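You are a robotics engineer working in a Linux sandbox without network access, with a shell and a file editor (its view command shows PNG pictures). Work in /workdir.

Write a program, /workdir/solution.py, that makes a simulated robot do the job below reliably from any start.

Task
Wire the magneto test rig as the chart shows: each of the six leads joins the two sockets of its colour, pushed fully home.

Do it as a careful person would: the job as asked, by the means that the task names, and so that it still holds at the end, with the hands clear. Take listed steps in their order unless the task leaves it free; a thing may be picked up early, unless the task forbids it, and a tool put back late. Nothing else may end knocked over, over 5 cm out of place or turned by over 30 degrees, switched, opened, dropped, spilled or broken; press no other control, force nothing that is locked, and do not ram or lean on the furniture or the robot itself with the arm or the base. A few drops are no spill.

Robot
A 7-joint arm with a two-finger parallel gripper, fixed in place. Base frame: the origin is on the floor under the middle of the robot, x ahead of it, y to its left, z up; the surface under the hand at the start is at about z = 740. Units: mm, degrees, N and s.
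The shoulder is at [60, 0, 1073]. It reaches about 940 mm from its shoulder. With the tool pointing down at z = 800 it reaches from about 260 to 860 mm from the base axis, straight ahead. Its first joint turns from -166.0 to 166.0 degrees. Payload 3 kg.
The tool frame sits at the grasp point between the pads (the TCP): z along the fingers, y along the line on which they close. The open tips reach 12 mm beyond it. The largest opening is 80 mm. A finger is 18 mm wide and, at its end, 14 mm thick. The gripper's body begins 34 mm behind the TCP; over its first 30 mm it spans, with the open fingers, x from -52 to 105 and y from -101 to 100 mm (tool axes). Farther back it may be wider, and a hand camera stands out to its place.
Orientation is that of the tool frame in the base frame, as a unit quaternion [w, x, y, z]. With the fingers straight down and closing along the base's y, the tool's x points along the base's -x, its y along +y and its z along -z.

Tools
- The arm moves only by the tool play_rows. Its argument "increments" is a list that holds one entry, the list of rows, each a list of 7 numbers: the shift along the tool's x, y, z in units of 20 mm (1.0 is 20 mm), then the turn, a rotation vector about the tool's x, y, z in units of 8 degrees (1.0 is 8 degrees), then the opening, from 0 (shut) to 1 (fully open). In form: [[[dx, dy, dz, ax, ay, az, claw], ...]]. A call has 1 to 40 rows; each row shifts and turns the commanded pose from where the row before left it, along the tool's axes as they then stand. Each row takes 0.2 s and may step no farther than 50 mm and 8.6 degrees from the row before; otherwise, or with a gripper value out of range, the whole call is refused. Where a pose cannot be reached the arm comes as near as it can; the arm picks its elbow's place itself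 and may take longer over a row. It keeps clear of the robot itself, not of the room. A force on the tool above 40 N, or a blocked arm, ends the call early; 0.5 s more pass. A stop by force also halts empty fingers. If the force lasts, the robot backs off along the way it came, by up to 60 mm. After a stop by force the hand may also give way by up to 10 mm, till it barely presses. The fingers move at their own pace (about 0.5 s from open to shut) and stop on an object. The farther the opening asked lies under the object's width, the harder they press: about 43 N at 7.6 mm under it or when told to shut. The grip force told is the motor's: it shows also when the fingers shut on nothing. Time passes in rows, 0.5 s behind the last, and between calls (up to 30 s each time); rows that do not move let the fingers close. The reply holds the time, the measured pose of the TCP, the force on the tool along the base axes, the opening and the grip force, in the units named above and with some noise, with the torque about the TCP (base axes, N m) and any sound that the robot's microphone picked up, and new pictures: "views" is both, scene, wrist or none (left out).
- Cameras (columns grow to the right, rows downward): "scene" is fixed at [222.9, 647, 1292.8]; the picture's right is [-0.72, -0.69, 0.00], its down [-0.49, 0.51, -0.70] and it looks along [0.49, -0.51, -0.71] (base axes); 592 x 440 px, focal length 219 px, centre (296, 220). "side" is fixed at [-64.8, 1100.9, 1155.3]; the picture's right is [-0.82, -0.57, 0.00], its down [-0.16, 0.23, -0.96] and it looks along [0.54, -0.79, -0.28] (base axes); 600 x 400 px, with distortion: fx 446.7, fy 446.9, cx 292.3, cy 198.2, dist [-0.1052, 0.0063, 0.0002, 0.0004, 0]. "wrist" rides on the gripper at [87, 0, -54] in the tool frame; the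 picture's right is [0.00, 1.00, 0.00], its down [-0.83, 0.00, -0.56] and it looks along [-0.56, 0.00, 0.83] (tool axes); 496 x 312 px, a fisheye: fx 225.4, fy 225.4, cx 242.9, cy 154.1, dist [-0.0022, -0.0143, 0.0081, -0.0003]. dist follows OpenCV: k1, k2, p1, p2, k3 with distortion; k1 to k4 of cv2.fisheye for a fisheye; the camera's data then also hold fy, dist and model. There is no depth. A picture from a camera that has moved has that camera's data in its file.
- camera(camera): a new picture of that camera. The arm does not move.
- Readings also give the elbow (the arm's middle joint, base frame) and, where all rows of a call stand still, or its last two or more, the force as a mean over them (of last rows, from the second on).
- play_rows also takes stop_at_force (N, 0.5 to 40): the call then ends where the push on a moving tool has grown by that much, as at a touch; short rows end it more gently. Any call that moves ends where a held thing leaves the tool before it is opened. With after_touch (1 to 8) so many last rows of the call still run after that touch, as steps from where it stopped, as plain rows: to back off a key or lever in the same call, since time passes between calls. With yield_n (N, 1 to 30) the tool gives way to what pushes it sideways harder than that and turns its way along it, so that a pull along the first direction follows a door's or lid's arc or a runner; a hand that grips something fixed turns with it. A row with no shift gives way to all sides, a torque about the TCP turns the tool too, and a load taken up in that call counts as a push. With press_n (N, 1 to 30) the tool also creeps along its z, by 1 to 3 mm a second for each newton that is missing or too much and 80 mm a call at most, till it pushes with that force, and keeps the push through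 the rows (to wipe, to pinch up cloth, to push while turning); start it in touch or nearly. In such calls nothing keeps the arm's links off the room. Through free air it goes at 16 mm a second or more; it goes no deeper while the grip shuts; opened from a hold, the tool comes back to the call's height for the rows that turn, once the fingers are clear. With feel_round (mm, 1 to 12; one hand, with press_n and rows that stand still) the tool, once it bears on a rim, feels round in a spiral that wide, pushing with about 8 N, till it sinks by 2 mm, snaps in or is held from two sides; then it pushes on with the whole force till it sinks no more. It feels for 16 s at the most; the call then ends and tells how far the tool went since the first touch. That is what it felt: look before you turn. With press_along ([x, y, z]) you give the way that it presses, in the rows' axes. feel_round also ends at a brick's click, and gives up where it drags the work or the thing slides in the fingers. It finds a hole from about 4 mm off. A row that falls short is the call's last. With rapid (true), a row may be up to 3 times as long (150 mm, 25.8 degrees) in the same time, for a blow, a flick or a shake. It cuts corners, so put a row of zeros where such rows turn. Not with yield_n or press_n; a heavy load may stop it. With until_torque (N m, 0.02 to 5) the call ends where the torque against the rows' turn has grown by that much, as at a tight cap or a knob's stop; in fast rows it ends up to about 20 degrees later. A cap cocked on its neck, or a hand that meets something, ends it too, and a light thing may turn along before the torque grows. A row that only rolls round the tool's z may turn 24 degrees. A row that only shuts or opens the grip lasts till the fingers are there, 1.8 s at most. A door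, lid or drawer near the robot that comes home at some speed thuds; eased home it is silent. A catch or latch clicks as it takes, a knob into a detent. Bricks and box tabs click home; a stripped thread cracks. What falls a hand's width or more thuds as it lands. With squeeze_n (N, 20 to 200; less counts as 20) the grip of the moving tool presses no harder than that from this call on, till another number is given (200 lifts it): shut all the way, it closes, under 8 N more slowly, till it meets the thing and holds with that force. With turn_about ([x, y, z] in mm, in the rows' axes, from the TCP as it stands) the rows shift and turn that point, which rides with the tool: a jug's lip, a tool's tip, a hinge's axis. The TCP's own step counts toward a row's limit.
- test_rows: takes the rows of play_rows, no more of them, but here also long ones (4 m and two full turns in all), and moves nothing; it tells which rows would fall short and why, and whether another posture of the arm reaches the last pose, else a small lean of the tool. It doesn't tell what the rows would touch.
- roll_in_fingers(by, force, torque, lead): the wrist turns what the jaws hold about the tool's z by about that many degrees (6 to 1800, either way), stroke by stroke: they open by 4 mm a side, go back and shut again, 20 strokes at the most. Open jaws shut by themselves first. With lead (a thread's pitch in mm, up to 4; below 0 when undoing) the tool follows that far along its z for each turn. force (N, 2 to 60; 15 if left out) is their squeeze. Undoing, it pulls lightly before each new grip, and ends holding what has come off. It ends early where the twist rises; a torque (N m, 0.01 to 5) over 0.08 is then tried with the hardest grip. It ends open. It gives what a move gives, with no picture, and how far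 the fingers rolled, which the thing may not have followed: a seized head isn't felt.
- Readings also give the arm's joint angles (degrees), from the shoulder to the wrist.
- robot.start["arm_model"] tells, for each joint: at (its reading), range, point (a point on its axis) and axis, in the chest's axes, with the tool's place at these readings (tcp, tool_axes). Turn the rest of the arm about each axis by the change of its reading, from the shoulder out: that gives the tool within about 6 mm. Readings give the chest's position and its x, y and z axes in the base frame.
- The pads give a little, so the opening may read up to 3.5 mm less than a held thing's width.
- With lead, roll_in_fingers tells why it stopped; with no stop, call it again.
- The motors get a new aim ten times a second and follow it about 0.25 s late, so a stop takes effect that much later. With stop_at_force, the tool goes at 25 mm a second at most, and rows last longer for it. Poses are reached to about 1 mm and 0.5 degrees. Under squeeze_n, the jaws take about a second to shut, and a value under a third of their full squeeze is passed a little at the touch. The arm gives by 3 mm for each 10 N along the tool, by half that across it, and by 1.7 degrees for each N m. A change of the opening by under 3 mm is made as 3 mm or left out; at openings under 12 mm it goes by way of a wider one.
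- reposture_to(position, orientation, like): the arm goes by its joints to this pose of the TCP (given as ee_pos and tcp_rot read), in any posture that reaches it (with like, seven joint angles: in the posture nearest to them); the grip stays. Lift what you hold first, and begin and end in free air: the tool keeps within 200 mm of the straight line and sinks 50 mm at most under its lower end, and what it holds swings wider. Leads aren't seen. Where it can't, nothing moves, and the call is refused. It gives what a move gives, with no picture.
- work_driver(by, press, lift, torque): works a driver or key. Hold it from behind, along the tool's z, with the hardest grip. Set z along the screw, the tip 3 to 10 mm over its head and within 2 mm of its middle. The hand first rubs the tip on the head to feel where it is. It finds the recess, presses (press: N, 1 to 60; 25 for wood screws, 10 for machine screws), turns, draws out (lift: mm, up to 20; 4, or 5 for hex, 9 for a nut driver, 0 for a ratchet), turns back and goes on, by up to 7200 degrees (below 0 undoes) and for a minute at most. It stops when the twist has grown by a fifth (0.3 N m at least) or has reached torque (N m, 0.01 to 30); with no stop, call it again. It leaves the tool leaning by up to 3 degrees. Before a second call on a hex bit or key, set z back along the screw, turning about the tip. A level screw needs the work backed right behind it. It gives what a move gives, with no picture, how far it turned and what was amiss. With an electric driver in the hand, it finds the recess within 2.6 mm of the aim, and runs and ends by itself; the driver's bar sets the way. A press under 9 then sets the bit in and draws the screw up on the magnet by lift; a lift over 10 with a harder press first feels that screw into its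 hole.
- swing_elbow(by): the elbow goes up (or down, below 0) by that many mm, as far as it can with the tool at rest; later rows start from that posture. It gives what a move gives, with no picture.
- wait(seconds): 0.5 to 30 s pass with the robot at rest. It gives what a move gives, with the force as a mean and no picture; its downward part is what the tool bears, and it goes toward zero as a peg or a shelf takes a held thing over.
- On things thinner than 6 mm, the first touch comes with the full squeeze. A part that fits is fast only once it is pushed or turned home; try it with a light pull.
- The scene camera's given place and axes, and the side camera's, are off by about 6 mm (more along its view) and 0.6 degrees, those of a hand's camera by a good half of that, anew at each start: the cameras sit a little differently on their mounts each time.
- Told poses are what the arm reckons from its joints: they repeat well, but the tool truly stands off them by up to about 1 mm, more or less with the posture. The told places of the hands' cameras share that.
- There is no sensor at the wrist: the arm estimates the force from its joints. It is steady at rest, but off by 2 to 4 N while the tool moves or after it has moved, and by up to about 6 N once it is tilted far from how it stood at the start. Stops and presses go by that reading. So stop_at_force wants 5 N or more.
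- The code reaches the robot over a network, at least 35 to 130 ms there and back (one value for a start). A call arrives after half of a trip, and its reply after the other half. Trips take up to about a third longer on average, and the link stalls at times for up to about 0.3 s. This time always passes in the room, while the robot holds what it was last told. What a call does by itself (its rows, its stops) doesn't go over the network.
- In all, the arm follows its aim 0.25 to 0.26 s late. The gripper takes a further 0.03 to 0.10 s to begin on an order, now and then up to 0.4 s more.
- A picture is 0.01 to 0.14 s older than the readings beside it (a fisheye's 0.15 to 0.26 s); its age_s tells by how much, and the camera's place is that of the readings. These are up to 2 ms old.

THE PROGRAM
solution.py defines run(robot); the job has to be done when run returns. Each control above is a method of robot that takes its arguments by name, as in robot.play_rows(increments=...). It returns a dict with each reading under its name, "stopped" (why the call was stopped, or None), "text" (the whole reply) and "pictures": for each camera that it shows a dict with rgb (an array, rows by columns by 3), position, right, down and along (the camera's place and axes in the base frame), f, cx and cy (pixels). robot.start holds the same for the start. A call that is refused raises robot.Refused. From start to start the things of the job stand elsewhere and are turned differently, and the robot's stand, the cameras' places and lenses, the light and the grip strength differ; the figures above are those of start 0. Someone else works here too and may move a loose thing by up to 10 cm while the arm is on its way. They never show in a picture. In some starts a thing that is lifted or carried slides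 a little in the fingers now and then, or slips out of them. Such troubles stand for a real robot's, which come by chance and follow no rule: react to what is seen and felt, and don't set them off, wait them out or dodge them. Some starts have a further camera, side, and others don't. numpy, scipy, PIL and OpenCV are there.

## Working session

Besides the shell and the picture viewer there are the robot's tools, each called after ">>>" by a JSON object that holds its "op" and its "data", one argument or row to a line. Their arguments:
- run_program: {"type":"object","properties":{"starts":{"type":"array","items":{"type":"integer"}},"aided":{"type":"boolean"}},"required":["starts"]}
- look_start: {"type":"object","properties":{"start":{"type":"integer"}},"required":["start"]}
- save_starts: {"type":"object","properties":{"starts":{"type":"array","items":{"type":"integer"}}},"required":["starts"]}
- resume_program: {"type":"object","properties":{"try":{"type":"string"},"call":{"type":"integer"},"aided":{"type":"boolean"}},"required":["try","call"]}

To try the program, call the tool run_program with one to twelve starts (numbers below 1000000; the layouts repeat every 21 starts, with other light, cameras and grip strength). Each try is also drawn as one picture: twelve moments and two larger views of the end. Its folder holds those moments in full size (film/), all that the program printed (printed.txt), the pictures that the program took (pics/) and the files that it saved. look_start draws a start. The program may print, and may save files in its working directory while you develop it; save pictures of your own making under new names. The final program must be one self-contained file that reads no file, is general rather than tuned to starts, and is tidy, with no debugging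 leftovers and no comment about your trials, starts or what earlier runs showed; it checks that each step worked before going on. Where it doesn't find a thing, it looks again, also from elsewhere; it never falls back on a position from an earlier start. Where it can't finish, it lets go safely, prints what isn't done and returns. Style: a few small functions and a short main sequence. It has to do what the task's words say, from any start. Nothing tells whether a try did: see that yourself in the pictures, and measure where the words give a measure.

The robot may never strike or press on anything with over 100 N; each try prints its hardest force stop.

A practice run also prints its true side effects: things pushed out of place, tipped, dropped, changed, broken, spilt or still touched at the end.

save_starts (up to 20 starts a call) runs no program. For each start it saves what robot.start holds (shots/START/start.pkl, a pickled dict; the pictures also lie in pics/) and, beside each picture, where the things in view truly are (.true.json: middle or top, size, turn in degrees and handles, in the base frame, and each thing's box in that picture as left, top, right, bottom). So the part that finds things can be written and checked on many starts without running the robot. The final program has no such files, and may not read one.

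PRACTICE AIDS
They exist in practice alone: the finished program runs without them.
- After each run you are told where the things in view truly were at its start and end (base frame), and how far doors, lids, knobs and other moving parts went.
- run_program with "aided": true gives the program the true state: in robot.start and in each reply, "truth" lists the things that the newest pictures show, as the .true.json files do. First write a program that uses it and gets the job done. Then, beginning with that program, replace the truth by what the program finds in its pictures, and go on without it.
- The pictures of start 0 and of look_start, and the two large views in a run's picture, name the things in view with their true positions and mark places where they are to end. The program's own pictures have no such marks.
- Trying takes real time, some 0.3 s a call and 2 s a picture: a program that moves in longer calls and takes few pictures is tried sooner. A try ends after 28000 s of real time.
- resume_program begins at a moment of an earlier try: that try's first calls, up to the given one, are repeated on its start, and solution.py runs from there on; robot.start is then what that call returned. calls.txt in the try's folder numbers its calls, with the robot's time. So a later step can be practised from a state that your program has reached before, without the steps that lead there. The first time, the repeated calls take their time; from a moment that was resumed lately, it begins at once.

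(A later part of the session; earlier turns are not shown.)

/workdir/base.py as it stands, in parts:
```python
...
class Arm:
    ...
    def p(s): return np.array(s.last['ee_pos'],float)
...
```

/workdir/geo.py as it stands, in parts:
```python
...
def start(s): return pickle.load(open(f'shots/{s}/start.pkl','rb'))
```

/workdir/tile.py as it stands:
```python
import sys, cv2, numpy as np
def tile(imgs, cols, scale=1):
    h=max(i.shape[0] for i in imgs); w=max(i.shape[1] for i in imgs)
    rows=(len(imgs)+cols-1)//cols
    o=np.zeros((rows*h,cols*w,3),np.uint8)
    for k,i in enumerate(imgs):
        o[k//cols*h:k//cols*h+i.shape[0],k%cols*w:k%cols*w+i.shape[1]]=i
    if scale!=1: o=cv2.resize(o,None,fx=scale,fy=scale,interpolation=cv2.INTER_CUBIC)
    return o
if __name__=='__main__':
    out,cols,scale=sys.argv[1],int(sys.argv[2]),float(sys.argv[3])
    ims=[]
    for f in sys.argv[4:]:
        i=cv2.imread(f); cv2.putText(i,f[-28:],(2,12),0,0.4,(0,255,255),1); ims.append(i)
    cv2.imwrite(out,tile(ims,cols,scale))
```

View /workdir/v/a.png

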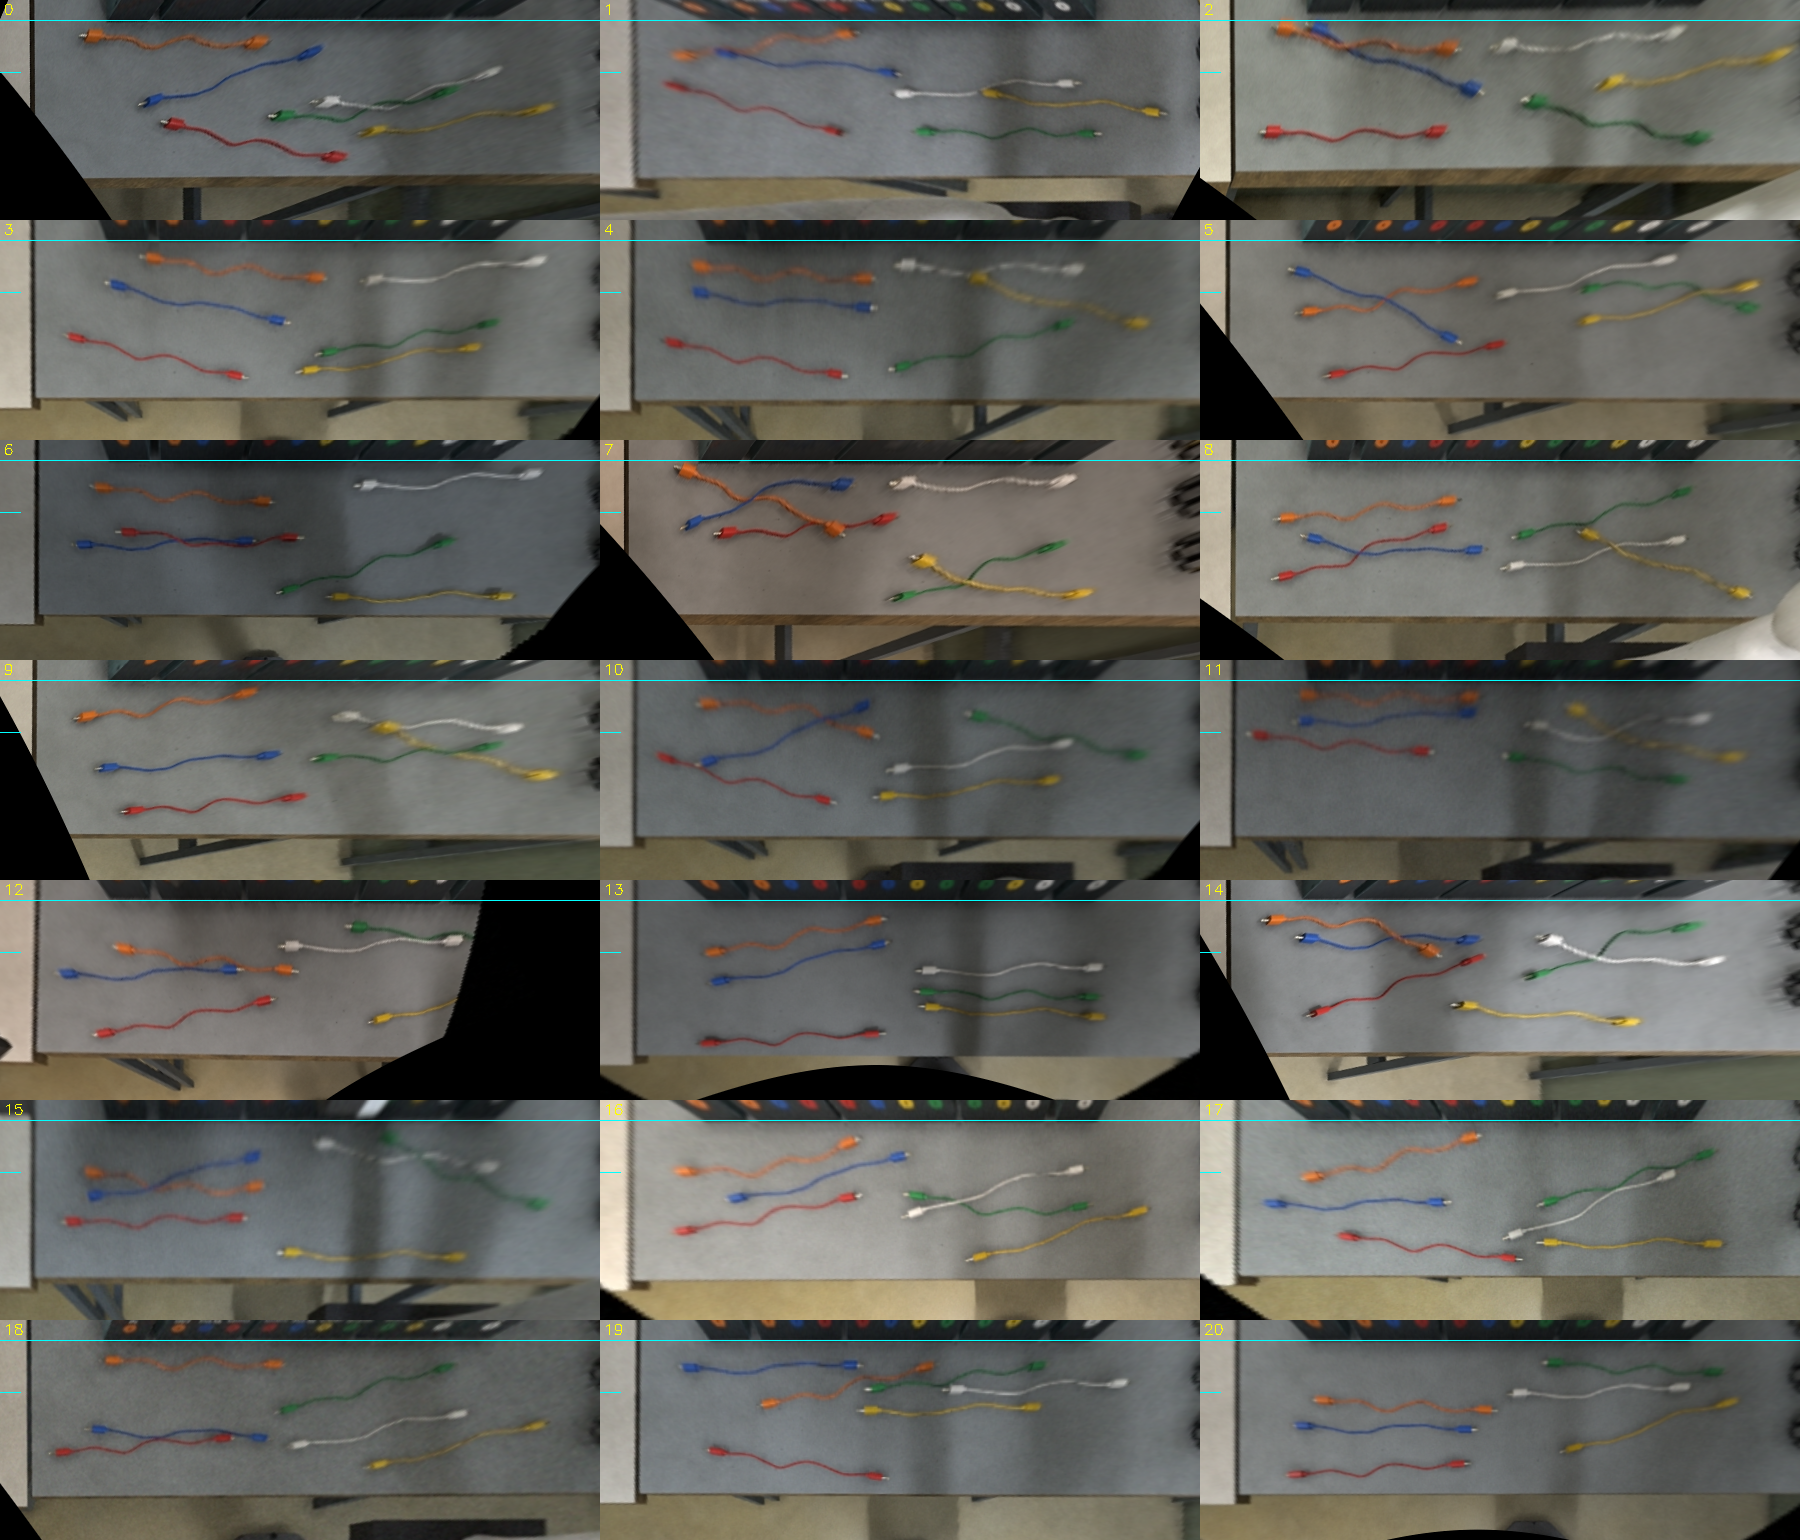

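```bash
cd /workdir && mkdir -p src && cat > src/a_core.py <<'EOF'
"""Wires the magneto test rig: each lead goes into the two sockets of its colour.

Once the rig is found, all places are in its frame: the origin lies on the table under the middle
of the row of sockets, x points into the boxes, y to the left and z up. A pose of the hand is
(x, y, z, yaw, pitch, roll): yaw is where the side without the camera faces, pitch leans the
fingers that way and roll leans them to the left of it. Units are mm, degrees and N.
"""
import itertools
from dataclasses import dataclass

import cv2
import numpy as np
from scipy import ndimage, sparse
from scipy.optimize import least_squares
from scipy.sparse.csgraph import dijkstra
from scipy.spatial.transform import Rotation

HUES = {'red': 2, 'orange': 23, 'yellow': 47, 'green': 136, 'blue': 221}
COLOURS = [*HUES, 'white']

TABLE_Z = 740
SOCKET_Z, SOCKET_RADIUS = 45, 12


class Trouble(Exception):
    """A step did not work as it should."""


# ---------------------------------------------------------------- geometry and the arm

def heading(yaw):
    return np.array([np.cos(np.radians(yaw)), np.sin(np.radians(yaw))])


def bearing(vector):
    return np.degrees(np.arctan2(vector[1], vector[0]))


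def wrapped(angle):
    return (angle + 180) % 360 - 180


def tool_axes(pose):
    yaw, pitch, roll = pose[3:]
    return Rotation.from_euler('ZXY', [yaw, roll, -pitch], degrees=True).as_matrix() * [-1, 1, -1]


def rows_through(start, poses, opening, step, turn):
    """Rows of play_rows that lead from the pose start through the poses."""
    rows, here = [], np.array(start, float)
    for goal in np.array(poses, float):
        gap = goal - here
        count = int(max(np.linalg.norm(gap[:3]) / step, np.abs(gap[3:]).sum() / turn)) + 1
        for pose in np.linspace(here, goal, count + 1)[1:]:
            axes = tool_axes(here)
            twist = Rotation.from_matrix(axes.T @ tool_axes(pose)).as_rotvec(degrees=True)
            rows.append([*((pose - here)[:3] @ axes / 20).tolist(), *(twist / 8).tolist(), opening])
            here = pose
    return rows


class View:
    """A picture of the wrist camera, with the camera's place and axes."""

    def __init__(self, picture, place, axes):
        self.picture, self.place, self.axes = picture, place, axes
        self.rgb = picture['rgb'].astype(np.float32)
        self.focal = np.array([picture['f'], picture['fy']])
        self.centre = np.array([picture['cx'], picture['cy']])

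    def remounted(self, mount):
        """The same picture from a camera shifted by mount[:3] and turned by mount[3:]."""
        turn = Rotation.from_rotvec(mount[3:], degrees=True).as_matrix()
        return View(self.picture, self.place + mount[:3] @ self.axes, turn.T @ self.axes)

    def pixels(self, points):
        local = (points - self.place) @ self.axes.T
        off_axis = np.hypot(local[..., :1], local[..., 1:2]) + 1e-9
        angle = np.arctan2(off_axis, local[..., 2:])
        bent = angle * np.polyval([*self.picture['dist'][::-1], 1], angle ** 2)
        return local[..., :2] * bent / off_axis * self.focal + self.centre

    def ray(self, pixel):
        flat = cv2.fisheye.undistortPoints(((pixel - self.centre) / self.focal).reshape(1, 1, 2),
                                           np.eye(3), np.array(self.picture['dist'], float))
        ray = np.append(flat, 1) @ self.axes
        return ray / np.linalg.norm(ray)

    def colours(self, points):
        """What the picture shows at a grid of points."""
        pixels = self.pixels(points).astype(np.float32)
        return cv2.remap(self.rgb, pixels[..., 0], pixels[..., 1], cv2.INTER_CUBIC).clip(1, 255)


class Arm:
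    """The robot, worked in a level frame of choice."""

    def __init__(self, robot):
        self.robot, self.reading = robot, robot.start
        self.origin, self.axes = np.array([0., 0, TABLE_Z]), np.eye(3)
        self.mount = np.zeros(6)
        self.opening, self.yaw = 1.0, 0.0

    def shift_frame(self, origin, yaw):
        self.origin = self.origin + self.axes @ origin
        self.axes = self.axes @ Rotation.from_euler('z', yaw, degrees=True).as_matrix()
        self.yaw -= yaw

    def local(self, point):
        return (np.array(point, float) - self.origin) @ self.axes

    @property
    def pose(self):
        """The measured pose. Its yaw counts whole turns of the wrist."""
        axes = Rotation.from_quat(np.roll(self.reading['tcp_rot'], -1)).as_matrix()
        yaw, roll, pitch = Rotation.from_matrix(self.axes.T @ axes * [-1, 1, -1]).as_euler('ZXY', degrees=True)
        return np.array([*self.local(self.reading['ee_pos']), self.yaw + wrapped(yaw - self.yaw), -pitch, roll])

    @property
    def gap(self):
        return self.reading['finger_gap']

    def play(self, rows, **options):
        """Plays rows, and tells whether they ran to their end."""
        for first in range(0, len(rows), 20):
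            self.reading = self.robot.play_rows(increments=[rows[first:first + 20]], **options)
            self.yaw = self.pose[3]
            if self.reading['stopped']:
                return False
        return True

    def rest(self, count=2):
        return [[0, 0, 0, 0, 0, 0, self.opening]] * count

    def move(self, *poses, step=35, **options):
        """Goes through the poses, and tells whether nothing stopped the hand."""
        return self.play(rows_through(self.pose, poses, self.opening, step, 8) + self.rest(), **options)

    def go(self, *poses, **options):
        if not self.move(*poses, **options):
            raise Trouble(f"the hand was stopped: {self.reading['stopped']}")

    def can_go(self, *poses):
        rows = rows_through(self.pose, poses, self.opening, 150, 40)
        try:
            return 'every row is in reach' in self.robot.test_rows(increments=[rows])['text']
        except self.robot.Refused:
            return False

    def look(self):
        picture = self.robot.camera(camera='wrist')['pictures']['wrist']
        axes = np.array([picture['right'], picture['down'], picture['along']]) @ self.axes
        return View(picture, self.local(picture['position']), axes).remounted(self.mount)


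EOF
cat > src/b_rig.py <<'EOF'
# ---------------------------------------------------------------- the rig

def colour_name(rgb):
    hue, saturation, _ = cv2.cvtColor(np.float32([[rgb]]) / 255, cv2.COLOR_RGB2HSV)[0, 0]
    return 'white' if saturation < .33 else min(HUES, key=lambda name: abs(wrapped(hue - HUES[name])))


def round_spots(view):
    """Colour and place of the spots on a dark ground that have a socket's size if at its height."""
    value = cv2.GaussianBlur(view.rgb.max(-1), (0, 0), .7) + 5
    ground = cv2.morphologyEx(cv2.blur(value, (3, 3)), cv2.MORPH_OPEN, np.ones((21, 21)))
    spots = []
    bright = (value > 1.7 * ground) & (2 * value > ground + ndimage.maximum_filter(value, 7))
    _, labels, stats, centres = cv2.connectedComponentsWithStats(bright.astype(np.uint8))
    for label in np.flatnonzero((stats[:, 4] > 15) & (stats[:, 4] > .45 * stats[:, 2:4].max(1) ** 2 * .8)):
        ray = view.ray(centres[label])
        distance = (SOCKET_Z - view.place[2]) / min(ray[2], -.01)
        if .5 < np.sqrt(stats[label, 4] / np.pi) * distance / view.focal[0] / SOCKET_RADIUS < 1.15:
            colour = colour_name(np.median(view.rgb[labels == label], 0))
            spots.append((colour, (view.place + distance * ray)[:2]))
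    return spots


def socket_row(view):
    """The longest straight row of coloured spots: the spots, and the yaw that faces them."""
    spots = round_spots(view)
    places = np.array([place for _, place in spots])
    best, best_score = ([], 0), 0
    for a, b in itertools.combinations(places, 2):
        yaw = bearing(a - b) + 90
        if (a - view.place[:2]) @ heading(yaw) < 0:
            yaw += 180
        off = np.abs((places - a) @ heading(yaw))
        row = [spot for spot, far in zip(spots, off) if far < 8]
        score = len({name for name, _ in row}) + sum(name != 'white' for name, _ in row) - off[off < 8].mean() / 8
        if score > best_score:
            best, best_score = (row, wrapped(yaw)), score
    return best


EOF
cat > t_rig.py <<'EOF'
import pickle,sys
exec(open('src/a_core.py').read()+open('src/b_rig.py').read())
R=pickle.load(open('rigs.pkl','rb'))
for s in range(21):
    d=pickle.load(open(f'shots/{s}/start.pkl','rb')); p=d['pictures']['wrist']
    v=View(p,np.array(p['position'])-(0,0,740),np.array([p['right'],p['down'],p['along']]))
    row,yaw=socket_row(v); o,y=R[s]
    print(s,np.round(d['ee_pos']),len(round_spots(v)),round(yaw-y,1),' '.join(f"{n[0]}{(q-o)@heading(y+90):.0f}/{(q-o)@heading(y):.0f}" for n,q in sorted(row,key=lambda r:-r[1]@heading(y+90))))
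EOF
python3 t_rig.py
```

```text
0 [ 510.   30. 1092.] 7 -21.2 o-355/117 w-608/18
1 [ 551.    2. 1156.] 6 -27.9 y-640/-42 w-691/-69
2 [  84.  432. 1064.] 15 0.3 w906/4 o341/0 o250/0 b198/2 r147/1 r78/0 b26/10 y-25/1 g-75/-0 w-336/-1
3 [ 228.  495. 1112.] 14 0.0 o347/0 o253/0 b200/0 r148/1 r77/1 b26/0 y-27/-0 g-79/-0 g-149/-0 y-202/0 w-254/0 w-348/1
4 [ 184.  435. 1141.] 10 1.4 o348/-1 o254/-2 r77/2 b24/4 y-29/2 g-85/12 w-262/4
5 [ 330. -356. 1152.] 9 -0.1 y-25/1 y-198/1 w-248/1 w-340/1
6 [ 326.  455. 1081.] 18 0.0 o343/0 o251/1 b199/0 r148/-0 r78/-1 b27/-0 y-26/0 g-78/-1 g-147/0 y-199/0 w-251/1 w-344/0
7 [ 479.   74. 1092.] 14 1.4 o245/0 b194/-0 r144/1 r76/0 b26/-1 y-24/1 g-74/-1 g-141/-0 y-194/0 w-245/1 y-561/15
8 [ 468.  -29. 1150.] 8 -139.3 y-625/-57 w-714/12 r-1258/489
9 [ 543.  -97. 1091.] 8 -97.7 w-688/-75 y-705/50
10 [ 190.  378. 1062.] 10 0.3 o346/2 r148/1 r77/1 y-30/10 g-150/-2 y-206/5 w-260/7 w-347/1
11 [ 126.  545. 1158.] 14 -0.1 o346/1 o253/0 r149/-0 b26/-0 y-27/1 g-80/-1 y-202/1 w-255/1 w-348/-0
12 [ 408.  237. 1064.] 15 -0.7 o343/5 o253/-4 r147/2 r78/1 b26/-1 y-26/0 g-78/-2 g-145/-4 y-199/-3 w-251/-3
13 [ 372.  312. 1090.] 14 -0.1 o347/1 o259/8 b201/5 r149/0 r79/0 b26/0 y-26/0 g-78/0 y-202/-0 w-254/-0 w-349/-1
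14 [ 540.   64. 1055.] 15 0.8 b196/-1 r148/1 r79/0 b26/-0 y-26/-0 g-78/-1 g-147/-1 y-200/-0 w-253/-0 w-346/-0 y-574/11
15 [  52.  522. 1148.] 9 -0.0 o348/1 o254/2 b199/12 r79/1 b26/4 y-204/3 w-256/4 w-351/5
16 [ 403.   79. 1145.] 13 -0.1 o355/1 o258/0 r151/0 b25/0 y-28/0 g-81/-0 g-153/-1 y-206/-0 w-259/-0 w-353/-0
17 [ 386.   91. 1074.] 16 -0.0 o345/0 o252/0 b200/0 r148/0 r78/1 b26/0 y-26/0 g-78/-0 g-148/-0 y-200/0 w-252/0 w-344/-0
18 [ 402.   71. 1129.] 8 0.1 r77/-0 y-199/0 w-250/0 w-344/0
19 [ 367.  317. 1140.] 12 -0.0 o341/0 o250/1 r147/0 r78/0 b26/-0 y-25/1 g-76/-1 g-146/1 y-197/-0 w-249/0 w-343/0
20 [ 364.  321. 1082.] 14 -0.0 o343/1 o250/-0 b199/0 r147/0 r78/-0 b26/-0 y-25/0 g-77/0 g-146/-0 y-196/-0 w-248/-0 w-338/-1
```

```bash
cd /workdir && cat >> src/b_rig.py <<'EOF'
def face_rig(arm):
    """Looks round for the row of sockets and sets the arm's frame roughly on it."""
    for height, yaw in itertools.product((300, 230), (25, -20, 65, -60, 105)):
        pose = [*(350 * heading(yaw) + (SHOULDER_X, 0)), height, yaw, 5, 0]
        if not arm.can_go(pose):
            continue
        arm.go(pose)
        row, facing = socket_row(arm.look())
        if len(row) >= 8 and len({name for name, _ in row}) >= 5:
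            middle = np.mean([place for name, place in row], 0)
            arm.shift_frame([*middle, 0], facing)
            return
    raise Trouble('the rig was not found')


def on_face(y, z):
    y, z = np.broadcast_arrays(y, z)
    return np.stack([np.zeros(y.shape), y, z], -1)


def rim_centre(view, y, z):
    """The centre of the bright disc near (y, z) on the rig's face, or None if it has no clean rim."""
    angles = np.linspace(0, 2 * np.pi, 48, endpoint=False)
    spokes = np.stack([np.cos(angles), np.sin(angles), np.ones(48)], 1)
    radii = np.arange(-4, 4, .2) + SOCKET_RADIUS
    for _ in range(2):
        value = view.colours(on_face(y + spokes[:, :1] * radii, z + spokes[:, 1:2] * radii)).max(-1)
        inner, outer = value[:, :5].mean(1, keepdims=True), value[:, -5:].mean(1, keepdims=True)
        if (inner < 1.3 * outer).any():
            return None
        rim = radii[0] + .2 * ((value - outer) / (inner - outer)).clip(0, 1).sum(1)
        fit = np.linalg.lstsq(spokes, rim, rcond=None)[0]
        y, z = y + fit[0], z + fit[1]
    return on_face(y, z) if (rim - spokes @ fit).std() < .5 else None


def seen_sockets(view):
    """Colour and centre of the sockets that a view shows well."""
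    y, z = np.meshgrid(np.arange(-260, 260.) + view.place[1], np.arange(-30, 31.) + SOCKET_Z)
    face = view.colours(on_face(y, z))
    radius = np.hypot(*np.mgrid[-17:18, -17:18])
    disc, ring = (radius > 4) & (radius < 11), (radius > 13) & (radius < 17)
    score = cv2.filter2D(np.log(face.max(-1)), -1, disc / disc.sum() - ring / ring.sum())
    found = []
    for row, column in np.argwhere((score == ndimage.maximum_filter(score, 35)) & (score > .4)):
        centre = rim_centre(view, y[row, column], z[row, column])
        if centre is not None and abs(centre[2] - SOCKET_Z) < 13:
            inside = np.abs(np.hypot(y - centre[1], z - centre[2]) - 7.5) < 2
            found.append((colour_name(np.median(face[inside], 0)), centre))
    return found


def adjust(views):
    """Fits the sockets' places and the error of the camera's mount to the views."""
    sightings = sorted(((centre, name, view) for view in views for name, centre in seen_sockets(view)),
                       key=lambda sighting: sighting[0][1])
    breaks = np.flatnonzero(np.diff([centre[1] for centre, _, _ in sightings]) > 18) + 1
    groups = [[sightings[i] for i in part] for part in np.split(np.arange(len(sightings)), breaks) if len(part) > 1]
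    names = [max(COLOURS, key=[name for _, name, _ in group].count) for group in groups]
    if sorted(names) != sorted(2 * COLOURS):
        return None

    def misfit(values):
        places = values[6:].reshape(-1, 3)
        moved = {view: view.remounted(values[:6]) for view in views}
        line = np.polyfit(places[:, 1], places[:, ::2], 1)
        return np.concatenate([moved[view].pixels(place) - view.pixels(centre)
                               for place, group in zip(places, groups) for centre, _, view in group]
                              + [.3 * (places[:, ::2] - places[:, 1:2] * line[0] - line[1]).ravel(),
                                 values[:6] * [.03, .03, .03, .3, .3, .3]])

    first = np.concatenate([np.zeros(6)] + [group[0][0] for group in groups])
    values = least_squares(misfit, first, loss='soft_l1', f_scale=.3).x
    return values[:6], names, values[6:].reshape(-1, 3)


def measure_sockets(arm):
    """Measures the sockets from many sides, and sets the arm's frame and the camera's mount by them."""
    views = []
    for shift in (0, 90, -90):
        for x, y, *rest in SOCKET_VIEWS:
            poses = ([x, (y + shift) * share, *rest] for share in (1, .8, .6, .4))
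            pose = next((pose for pose in poses if arm.can_go(pose)), None)
            if pose:
                arm.go(pose)
                views.append(arm.look())
        result = adjust(views)
        if result:
            arm.mount, names, places = result
            middle, yaw = places.mean(0) - (0, 0, SOCKET_Z), bearing(places[-1] - places[0]) - 90
            arm.shift_frame(middle, yaw)
            places = Rotation.from_euler('z', -yaw, degrees=True).apply(places - middle)
            return {colour: [place for name, place in zip(names, places) if name == colour] for colour in COLOURS}
    raise Trouble('two sockets of each colour were not found')


EOF
python3 - <<'EOF'
import re
s=open('/workdir/src/a_core.py').read()
s=s.replace("""TABLE_Z = 740
SOCKET_Z, SOCKET_RADIUS = 45, 12
""","""TABLE_Z, SHOULDER_X = 740, 60
SOCKET_Z, SOCKET_RADIUS = 45, 12
SOCKET_VIEWS = [(-110, 300, 130, 25, 5, 20), (-100, 230, 90, 0, 10, 0), (-110, 150, 150, 30, -15, 0),
                (-110, 60, 110, -20, 5, 25), (-100, -40, 100, 25, 10, -25), (-110, -150, 150, -30, -15, 0),
                (-100, -250, 90, 0, 10, 0), (-110, -300, 130, -25, 5, -20)]
""")
open('/workdir/src/a_core.py','w').write(s)
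EOF
cat > src/z_exp.py <<'EOF'
import pickle
def run(robot):
    arm=Arm(robot)
    face_rig(arm)
    print('coarse',arm.origin.round(1),round(bearing(arm.axes[:,0]),2))
    S=measure_sockets(arm)
    print('fine',arm.origin.round(1),round(bearing(arm.axes[:,0]),2),arm.mount.round(2),'t',arm.reading['clock'])
    print(' '.join(f"{c[0]}{p[1]:.1f}/{p[0]:.1f}/{p[2]-45:.1f}" for c in S for p in S[c]))
    V=[]
    for y in (-390,-130,130,390):
        for x,k,roll in ((-137,1,0),(-137,1,15),(-137,.85,20),(-160,.7,25),(-160,.55,25)):
            pose=[x,y*k,210,0,-20,roll*np.sign(y)]
            if arm.can_go(pose):
                arm.go(pose); v=arm.look(); V.append((v.picture,v.place,v.axes,arm.pose,arm.reading.get('truth'))); print(pose,end=' '); break
    pickle.dump(dict(V=V,S=S,origin=arm.origin,axes=arm.axes,mount=arm.mount),open('log.pkl','wb'))
EOF
cat src/a_core.py src/b_rig.py src/z_exp.py > solution.py
```

```text
(no output)
```

>>> {"op": "run_program", "data": {
  "starts": [0,1,16],
  "aided": true
}}

```text
start 0: the program ran to its end; ended at 41 s after 43 calls; force stops 0; side effects: none; picture: runs/010_start0/film.png
truly, at the start (base frame, mm): orange lead middle [533.0, 577.0, 742.0]; orange plug middle [541.0, 742.0, 746.0], turned 20.0 degrees; orange plug middle [524.0, 412.0, 746.0], turned 32.0 degrees; blue lead middle [457.0, 466.0, 742.0]; blue plug middle [411.0, 625.0, 746.0], turned 179.0 degrees; blue plug middle [503.0, 308.0, 746.0], turned -179.0 degrees; red lead middle [331.0, 422.0, 742.0]; red plug middle [366.0, 583.0, 746.0], turned 6.0 degrees; red plug middle [296.0, 261.0, 746.0], turned 13.0 degrees; yellow lead middle [366.0, 28.0, 742.0]; yellow plug middle [346.0, 192.0, 746.0], turned 172.0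 degrees; yellow plug middle [386.0, -136.0, 746.0], turned 173.0 degrees; green lead middle [391.0, 205.0, 744.0]; green plug middle [379.0, 369.0, 746.0], turned -166.0 degrees; green plug middle [422.0, 44.0, 746.0], turned -76.0 degrees; white lead middle [416.0, 122.0, 744.0]
truly, at the end (base frame, mm): orange lead middle [533.0, 577.0, 742.0]; orange plug middle [541.0, 742.0, 746.0], turned 20.0 degrees; orange plug middle [524.0, 412.0, 746.0], turned 32.0 degrees; blue lead middle [457.0, 466.0, 742.0]; blue plug middle [411.0, 625.0, 746.0], turned 179.0 degrees; blue plug middle [503.0, 308.0, 746.0], turned -179.0 degrees; red lead middle [331.0, 422.0, 742.0]; red plug middle [366.0, 583.0, 746.0], turned 6.0 degrees; red plug middle [296.0, 261.0, 746.0], turned 13.0 degrees; yellow lead middle [366.0, 28.0, 742.0]; yellow plug middle [346.0, 192.0, 746.0], turned 172.0 degrees; yellow plug middle [386.0, -136.0, 746.0], turned 173.0 degrees; green lead middle [391.0, 205.0, 744.0]; green plug middle [379.0, 369.0, 746.0], turned -166.0 degrees; green plug middle [422.0, 44.0, 746.0], turned -76.0 degrees; white lead middle [416.0, 122.0, 744.0]
coarse [576.9 298.8 740. ] -0.13
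fine [575.2 319.6 741. ] -0.08 [-0.99 -1.93 -3.54 -0.25  0.25 -0.08] t 26.9
r78.0/-0.2/0.0 r147.9/0.2/-0.2 o252.0/0.1/-0.2 o344.7/0.1/-0.1 y-200.0/-0.0/-0.0 y-25.9/-0.0/0.1 g-147.9/-0.1/0.2 g-78.0/-0.0/0.1 b26.0/-0.1/0.1 b199.8/0.1/-0.0 w-345.0/0.1/-0.1 w-251.8/-0.1/0.2
[-137, -390, 210, 0, -20, np.int64(0)] [-137, -130, 210, 0, -20, np.int64(0)] [-137, 130, 210, 0, -20, np.int64(0)] [-160, 214.50000000000003, 210, 0, -20, np.int64(25)]

start 1: the program ran to its end; ended at 71 s after 65 calls; force stops 0; side effects: none; picture: runs/010_start1/film.png
truly, at the start (base frame, mm): orange lead middle [479.0, 584.0, 742.0]; orange plug middle [455.0, 748.0, 746.0], turned 107.0 degrees; orange plug middle [498.0, 421.0, 746.0], turned 108.0 degrees; blue lead middle [439.0, 503.0, 742.0]; blue plug middle [459.0, 667.0, 746.0], turned 156.0 degrees; blue plug middle [420.0, 339.0, 746.0], turned 158.0 degrees; red lead middle [349.0, 607.0, 742.0]; red plug middle [303.0, 449.0, 746.0], turned 9.0 degrees; yellow lead middle [359.0, -21.0, 742.0]; yellow plug middle [378.0, 143.0, 746.0], turned 177.0 degrees; yellow plug middle [339.0, -184.0, 746.0], turned -177.0 degrees; green lead middle [300.0, 110.0, 742.0]; green plug middle [302.0, 276.0, 746.0], turned 31.0 degrees; green plug middle [297.0, -54.0, 746.0], turned 25.0 degrees; white lead middle [390.0, 150.0, 742.0]; white plug middle [378.0, 315.0, 746.0], turned 168.0 degrees
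truly, at the end (base frame, mm): orange lead middle [479.0, 584.0, 742.0]; orange plug middle [455.0, 748.0, 746.0], turned 107.0 degrees; orange plug middle [498.0, 421.0, 746.0], turned 108.0 degrees; blue lead middle [439.0, 503.0, 742.0]; blue plug middle [459.0, 667.0, 746.0], turned 156.0 degrees; blue plug middle [420.0, 339.0, 746.0], turned 158.0 degrees; red lead middle [349.0, 607.0, 742.0]; red plug middle [395.0, 766.0, 746.0], turned 2.0 degrees; red plug middle [303.0, 449.0, 746.0], turned 9.0 degrees; yellow lead middle [359.0, -21.0, 742.0]; yellow plug middle [378.0, 143.0, 746.0], turned 177.0 degrees; yellow plug middle [339.0, -184.0, 746.0], turned -177.0 degrees; green lead middle [300.0, 110.0, 742.0]; green plug middle [302.0, 276.0, 746.0], turned 31.0 degrees; green plug middle [297.0, -54.0, 746.0], turned 25.0 degrees; white lead middle [390.0, 150.0, 742.0]
coarse [525.7 290.8 740. ] -0.36
fine [525.1 319.4 740.5] -0.06 [-2.03 -0.41 -4.05  0.05 -0.19 -0.3 ] t 53.6
r77.9/-0.0/-0.0 r147.9/0.2/-0.2 o252.1/0.1/-0.2 o345.2/-0.1/-0.2 y-199.9/-0.1/0.2 y-26.1/-0.1/0.1 g-147.9/-0.2/0.2 g-78.1/-0.1/0.2 b25.8/-0.1/0.1 b200.0/0.3/-0.4 w-344.7/-0.1/0.1 w-252.0/0.0/0.1
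[-137, -390, 210, 0, -20, np.int64(0)] [-137, -130, 210, 0, -20, np.int64(0)] [-137, 130, 210, 0, -20, np.int64(0)] [-137, 390, 210, 0, -20, np.int64(15)]

start 16: the program ran to its end; ended at 42 s after 41 calls; force stops 0; side effects: none; picture: runs/010_start16/film.png
truly, at the start (base frame, mm): orange lead middle [590.0, 526.0, 742.0]; orange plug middle [575.0, 690.0, 746.0], turned 28.0 degrees; orange plug middle [632.0, 367.0, 746.0], turned -178.0 degrees; blue lead middle [562.0, 430.0, 742.0]; blue plug middle [523.0, 591.0, 746.0], turned 102.0 degrees; blue plug middle [604.0, 271.0, 746.0], turned 137.0 degrees; red lead middle [492.0, 531.0, 742.0]; red plug middle [459.0, 692.0, 746.0], turned 29.0 degrees; red plug middle [525.0, 369.0, 746.0], turned 37.0 degrees; yellow lead middle [452.0, -39.0, 742.0]; yellow plug middle [407.0, 120.0, 746.0], turned -179.0 degrees; yellow plug middle [497.0, -198.0, 746.0], turned -178.0 degrees; green lead middle [504.0, 80.0, 742.0]; green plug middle [528.0, 242.0, 746.0], turned 87.0 degrees; green plug middle [506.0, -83.0, 746.0], turned -150.0 degrees; white lead middle [542.0, 87.0, 744.0]
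truly, at the end (base frame, mm): orange lead middle [590.0, 526.0, 742.0]; orange plug middle [575.0, 690.0, 746.0], turned 28.0 degrees; orange plug middle [632.0, 367.0, 746.0], turned -178.0 degrees; blue lead middle [562.0, 430.0, 742.0]; blue plug middle [523.0, 591.0, 746.0], turned 102.0 degrees; blue plug middle [604.0, 271.0, 746.0], turned 137.0 degrees; red lead middle [492.0, 531.0, 742.0]; red plug middle [459.0, 692.0, 746.0], turned 29.0 degrees; red plug middle [525.0, 369.0, 746.0], turned 37.0 degrees; yellow lead middle [452.0, -39.0, 742.0]; yellow plug middle [407.0, 120.0, 746.0], turned -179.0 degrees; yellow plug middle [497.0, -198.0, 746.0], turned -178.0 degrees; green lead middle [504.0, 80.0, 742.0]; green plug middle [528.0, 242.0, 746.0], turned 87.0 degrees; green plug middle [506.0, -83.0, 746.0], turned -150.0 degrees; white lead middle [542.0, 87.0, 744.0]
coarse [685.  194.5 740. ] -0.36
fine [675.6 270.3 740.9] -0.02 [ 1.67 -4.19  7.01 -0.06 -0.13 -0.22] t 26.5
r78.2/0.1/-0.3 r147.9/-0.2/0.1 o252.0/-0.1/0.1 o344.8/-0.1/0.1 y-200.1/0.2/-0.1 y-25.9/0.2/-0.1 g-147.9/0.1/0.1 g-78.0/0.3/-0.1 b26.0/0.0/-0.1 b199.6/-0.5/0.3 w-344.5/-0.1/0.2 w-252.2/0.3/-0.2
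[-137, -390, 210, 0, -20, np.int64(0)] [-137, -130, 210, 0, -20, np.int64(0)] [-137, 130, 210, 0, -20, np.int64(0)] [-137, 331.5, 210, 0, -20, np.int64(20)]
```

```bash
cd /workdir && cat runs/010_start1/calls.txt | cut -c1-110 | head -70; ls runs/010_start0/pics | head -40; cat > t_mos.py <<'EOF'
import pickle,sys
exec(open('src/a_core.py').read()+open('src/b_rig.py').read())
from tile import tile
ims=[]
for s in (0,1,16):
    L=pickle.load(open(f'runs/010_start{s}/log.pkl','rb'))
    ims+=[v[0]['rgb'][...,::-1] for v in L['V']]
cv2.imwrite('v/a.png',tile(ims,4))
EOF
python3 t_mos.py
```

```text
1 0.1 s test_rows
2 2.6 s play_rows
3 2.6 s camera
4 2.7 s test_rows
5 6.5 s play_rows
6 6.5 s camera
7 6.5 s test_rows
8 8.9 s play_rows
9 8.9 s camera
10 8.9 s test_rows
11 11.3 s play_rows
12 11.3 s camera
13 11.4 s test_rows
14 14.7 s play_rows
15 14.7 s camera
16 14.8 s test_rows
17 18.4 s play_rows
18 18.4 s camera
19 18.5 s test_rows
20 22.2 s play_rows
21 22.2 s camera
22 22.3 s test_rows
23 24.7 s play_rows
24 24.7 s camera
25 24.8 s test_rows
26 27.4 s play_rows
27 27.5 s camera
28 27.6 s test_rows
29 32.2 s play_rows
30 33.1 s play_rows
31 33.2 s camera
32 33.2 s test_rows
33 35.5 s play_rows
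34 35.6 s camera
35 35.6 s test_rows
36 38.0 s play_rows
37 38.0 s camera
38 38.0 s test_rows
39 41.4 s play_rows
40 41.4 s camera
41 41.5 s test_rows
42 45.0 s play_rows
43 45.0 s camera
44 45.1 s test_rows
45 48.8 s play_rows
46 48.8 s camera
47 48.9 s test_rows
48 51.2 s play_rows
49 51.3 s camera
50 51.3 s test_rows
51 53.6 s play_rows
52 53.7 s camera
53 60.2 s test_rows
54 62.9 s play_rows
55 62.9 s camera
56 63.0 s test_rows
57 65.5 s play_rows
58 65.5 s camera
59 65.6 s test_rows
60 68.1 s play_rows
61 68.2 s camera
62 68.2 s test_rows
63 68.2 s test_rows
64 70.8 s play_rows
65 70.8 s camera
000_scene.json
000_scene.png
000_side.json
000_side.png
000_wrist.json
000_wrist.png
003_wrist.json
003_wrist.png
007_wrist.json
007_wrist.png
010_wrist.json
010_wrist.png
013_wrist.json
013_wrist.png
017_wrist.json
017_wrist.png
020_wrist.json
020_wrist.png
024_wrist.json
024_wrist.png
027_wrist.json
027_wrist.png
030_wrist.json
030_wrist.png
034_wrist.json
034_wrist.png
038_wrist.json
038_wrist.png
041_wrist.json
041_wrist.png
048_wrist.json
048_wrist.png
```

View /workdir/v/a.png

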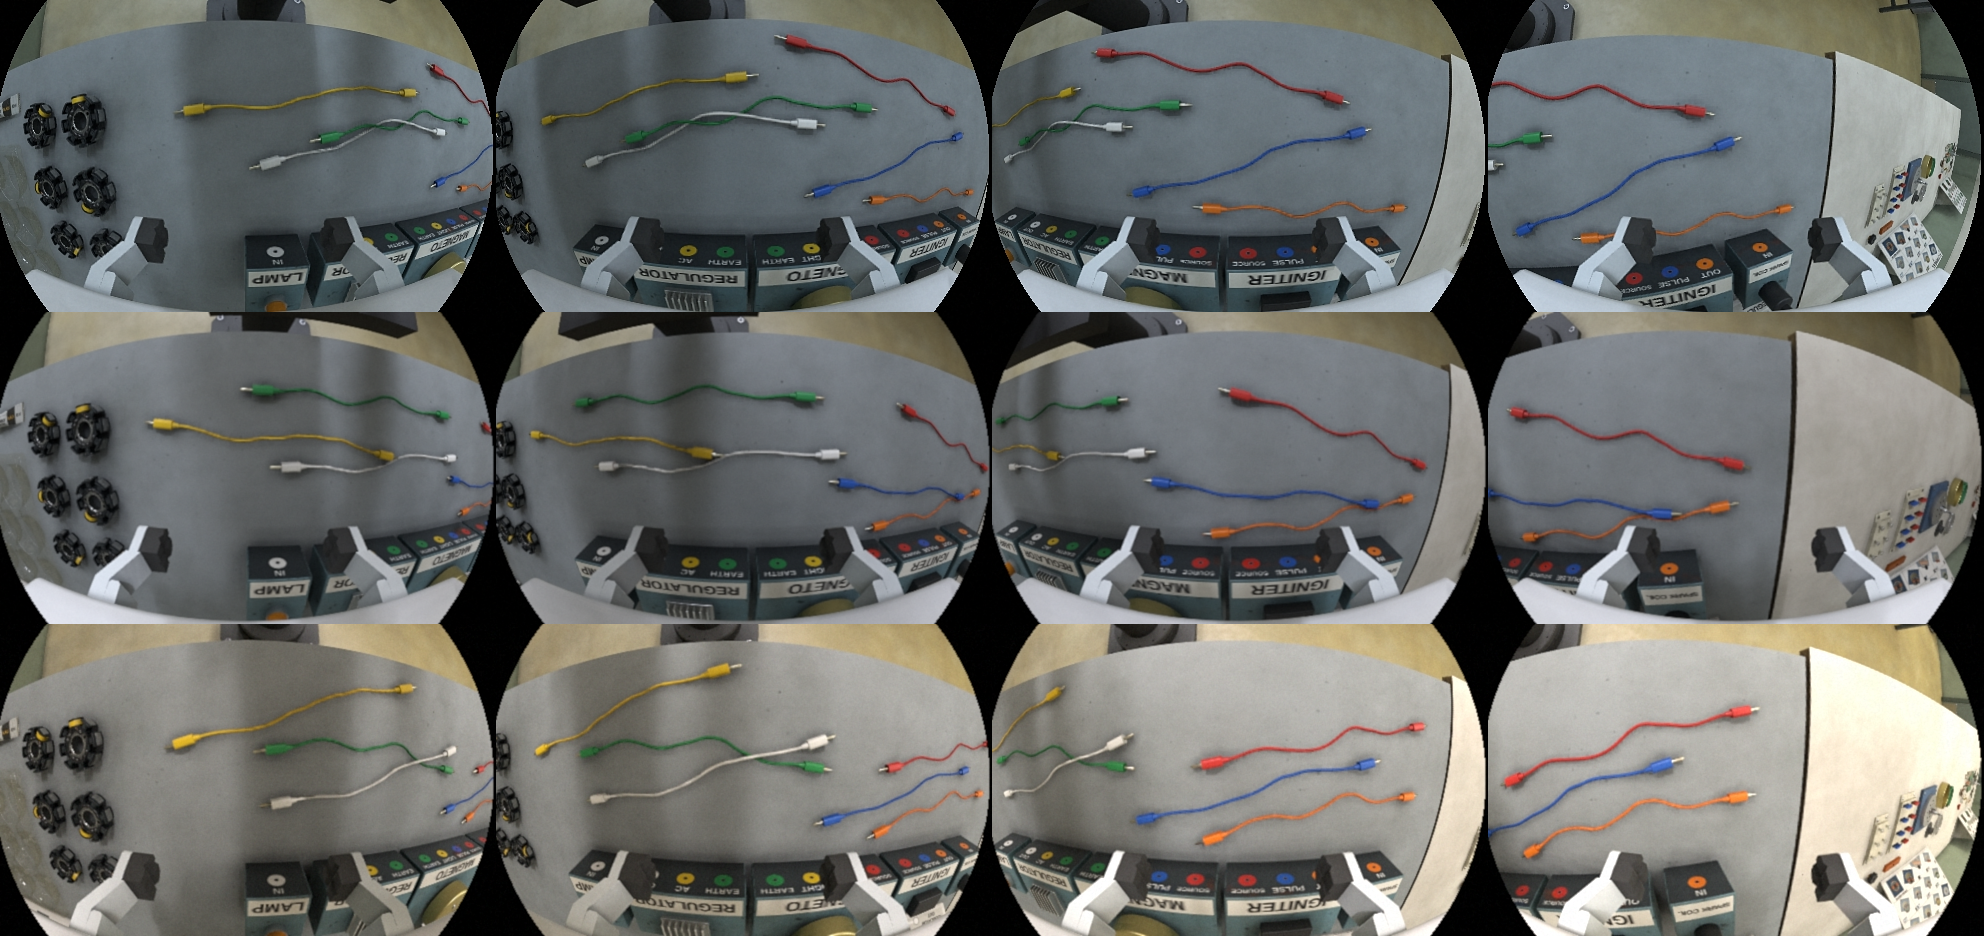

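```bash
cd /workdir && cat > dev.py <<'EOF'
import pickle,sys,json,glob,os
from tile import tile
def load(parts='a_core b_rig'):
    return ''.join(open(f'/workdir/src/{p}.py').read() for p in parts.split())
def picfile(f):
    import cv2,numpy as np
    d=json.load(open(f[:-4]+'.json')); d['rgb']=cv2.imread(f)[...,::-1].copy(); return d
EOF
cat > t_rig.py <<'EOF'
from dev import *
exec(load())
ims=[]
for f in sorted(glob.glob('runs/010_start1/pics/*_wrist.png'))[1:9]:
    p=picfile(f)
    v=View(p,np.array(p['position'])-(0,0,740),np.array([p['right'],p['down'],p['along']]))
    row,yaw=socket_row(v); print(f,len(round_spots(v)),yaw,''.join(n[0] for n,_ in row))
    im=p['rgb'][...,::-1].copy()
    for n,q in round_spots(v): cv2.circle(im,tuple(v.pixels(np.r_[q,45]).astype(int)),9,(255,0,255))
    ims.append(im)
cv2.imwrite('v/a.png',tile(ims[:4],2,1.5))
EOF
python3 t_rig.py
```

```text
runs/010_start1/pics/003_wrist.png 16 -0.36054614169083266 wwyggybrrbo
runs/010_start1/pics/007_wrist.png 9 -0.43846343646879404 rwbo
runs/010_start1/pics/010_wrist.png 12 -0.7781206861204737 ggyborob
runs/010_start1/pics/013_wrist.png 12 -0.4896981910228533 yggybrboo
runs/010_start1/pics/017_wrist.png 13 -0.6601413018084941 oobrrbyg
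runs/010_start1/pics/020_wrist.png 15 -0.846651481034371 wwwyggybr
runs/010_start1/pics/024_wrist.png 14 -0.4177217258265955 rrbyggyww
runs/010_start1/pics/027_wrist.png 13 -0.8747093794033844 rbygww
```

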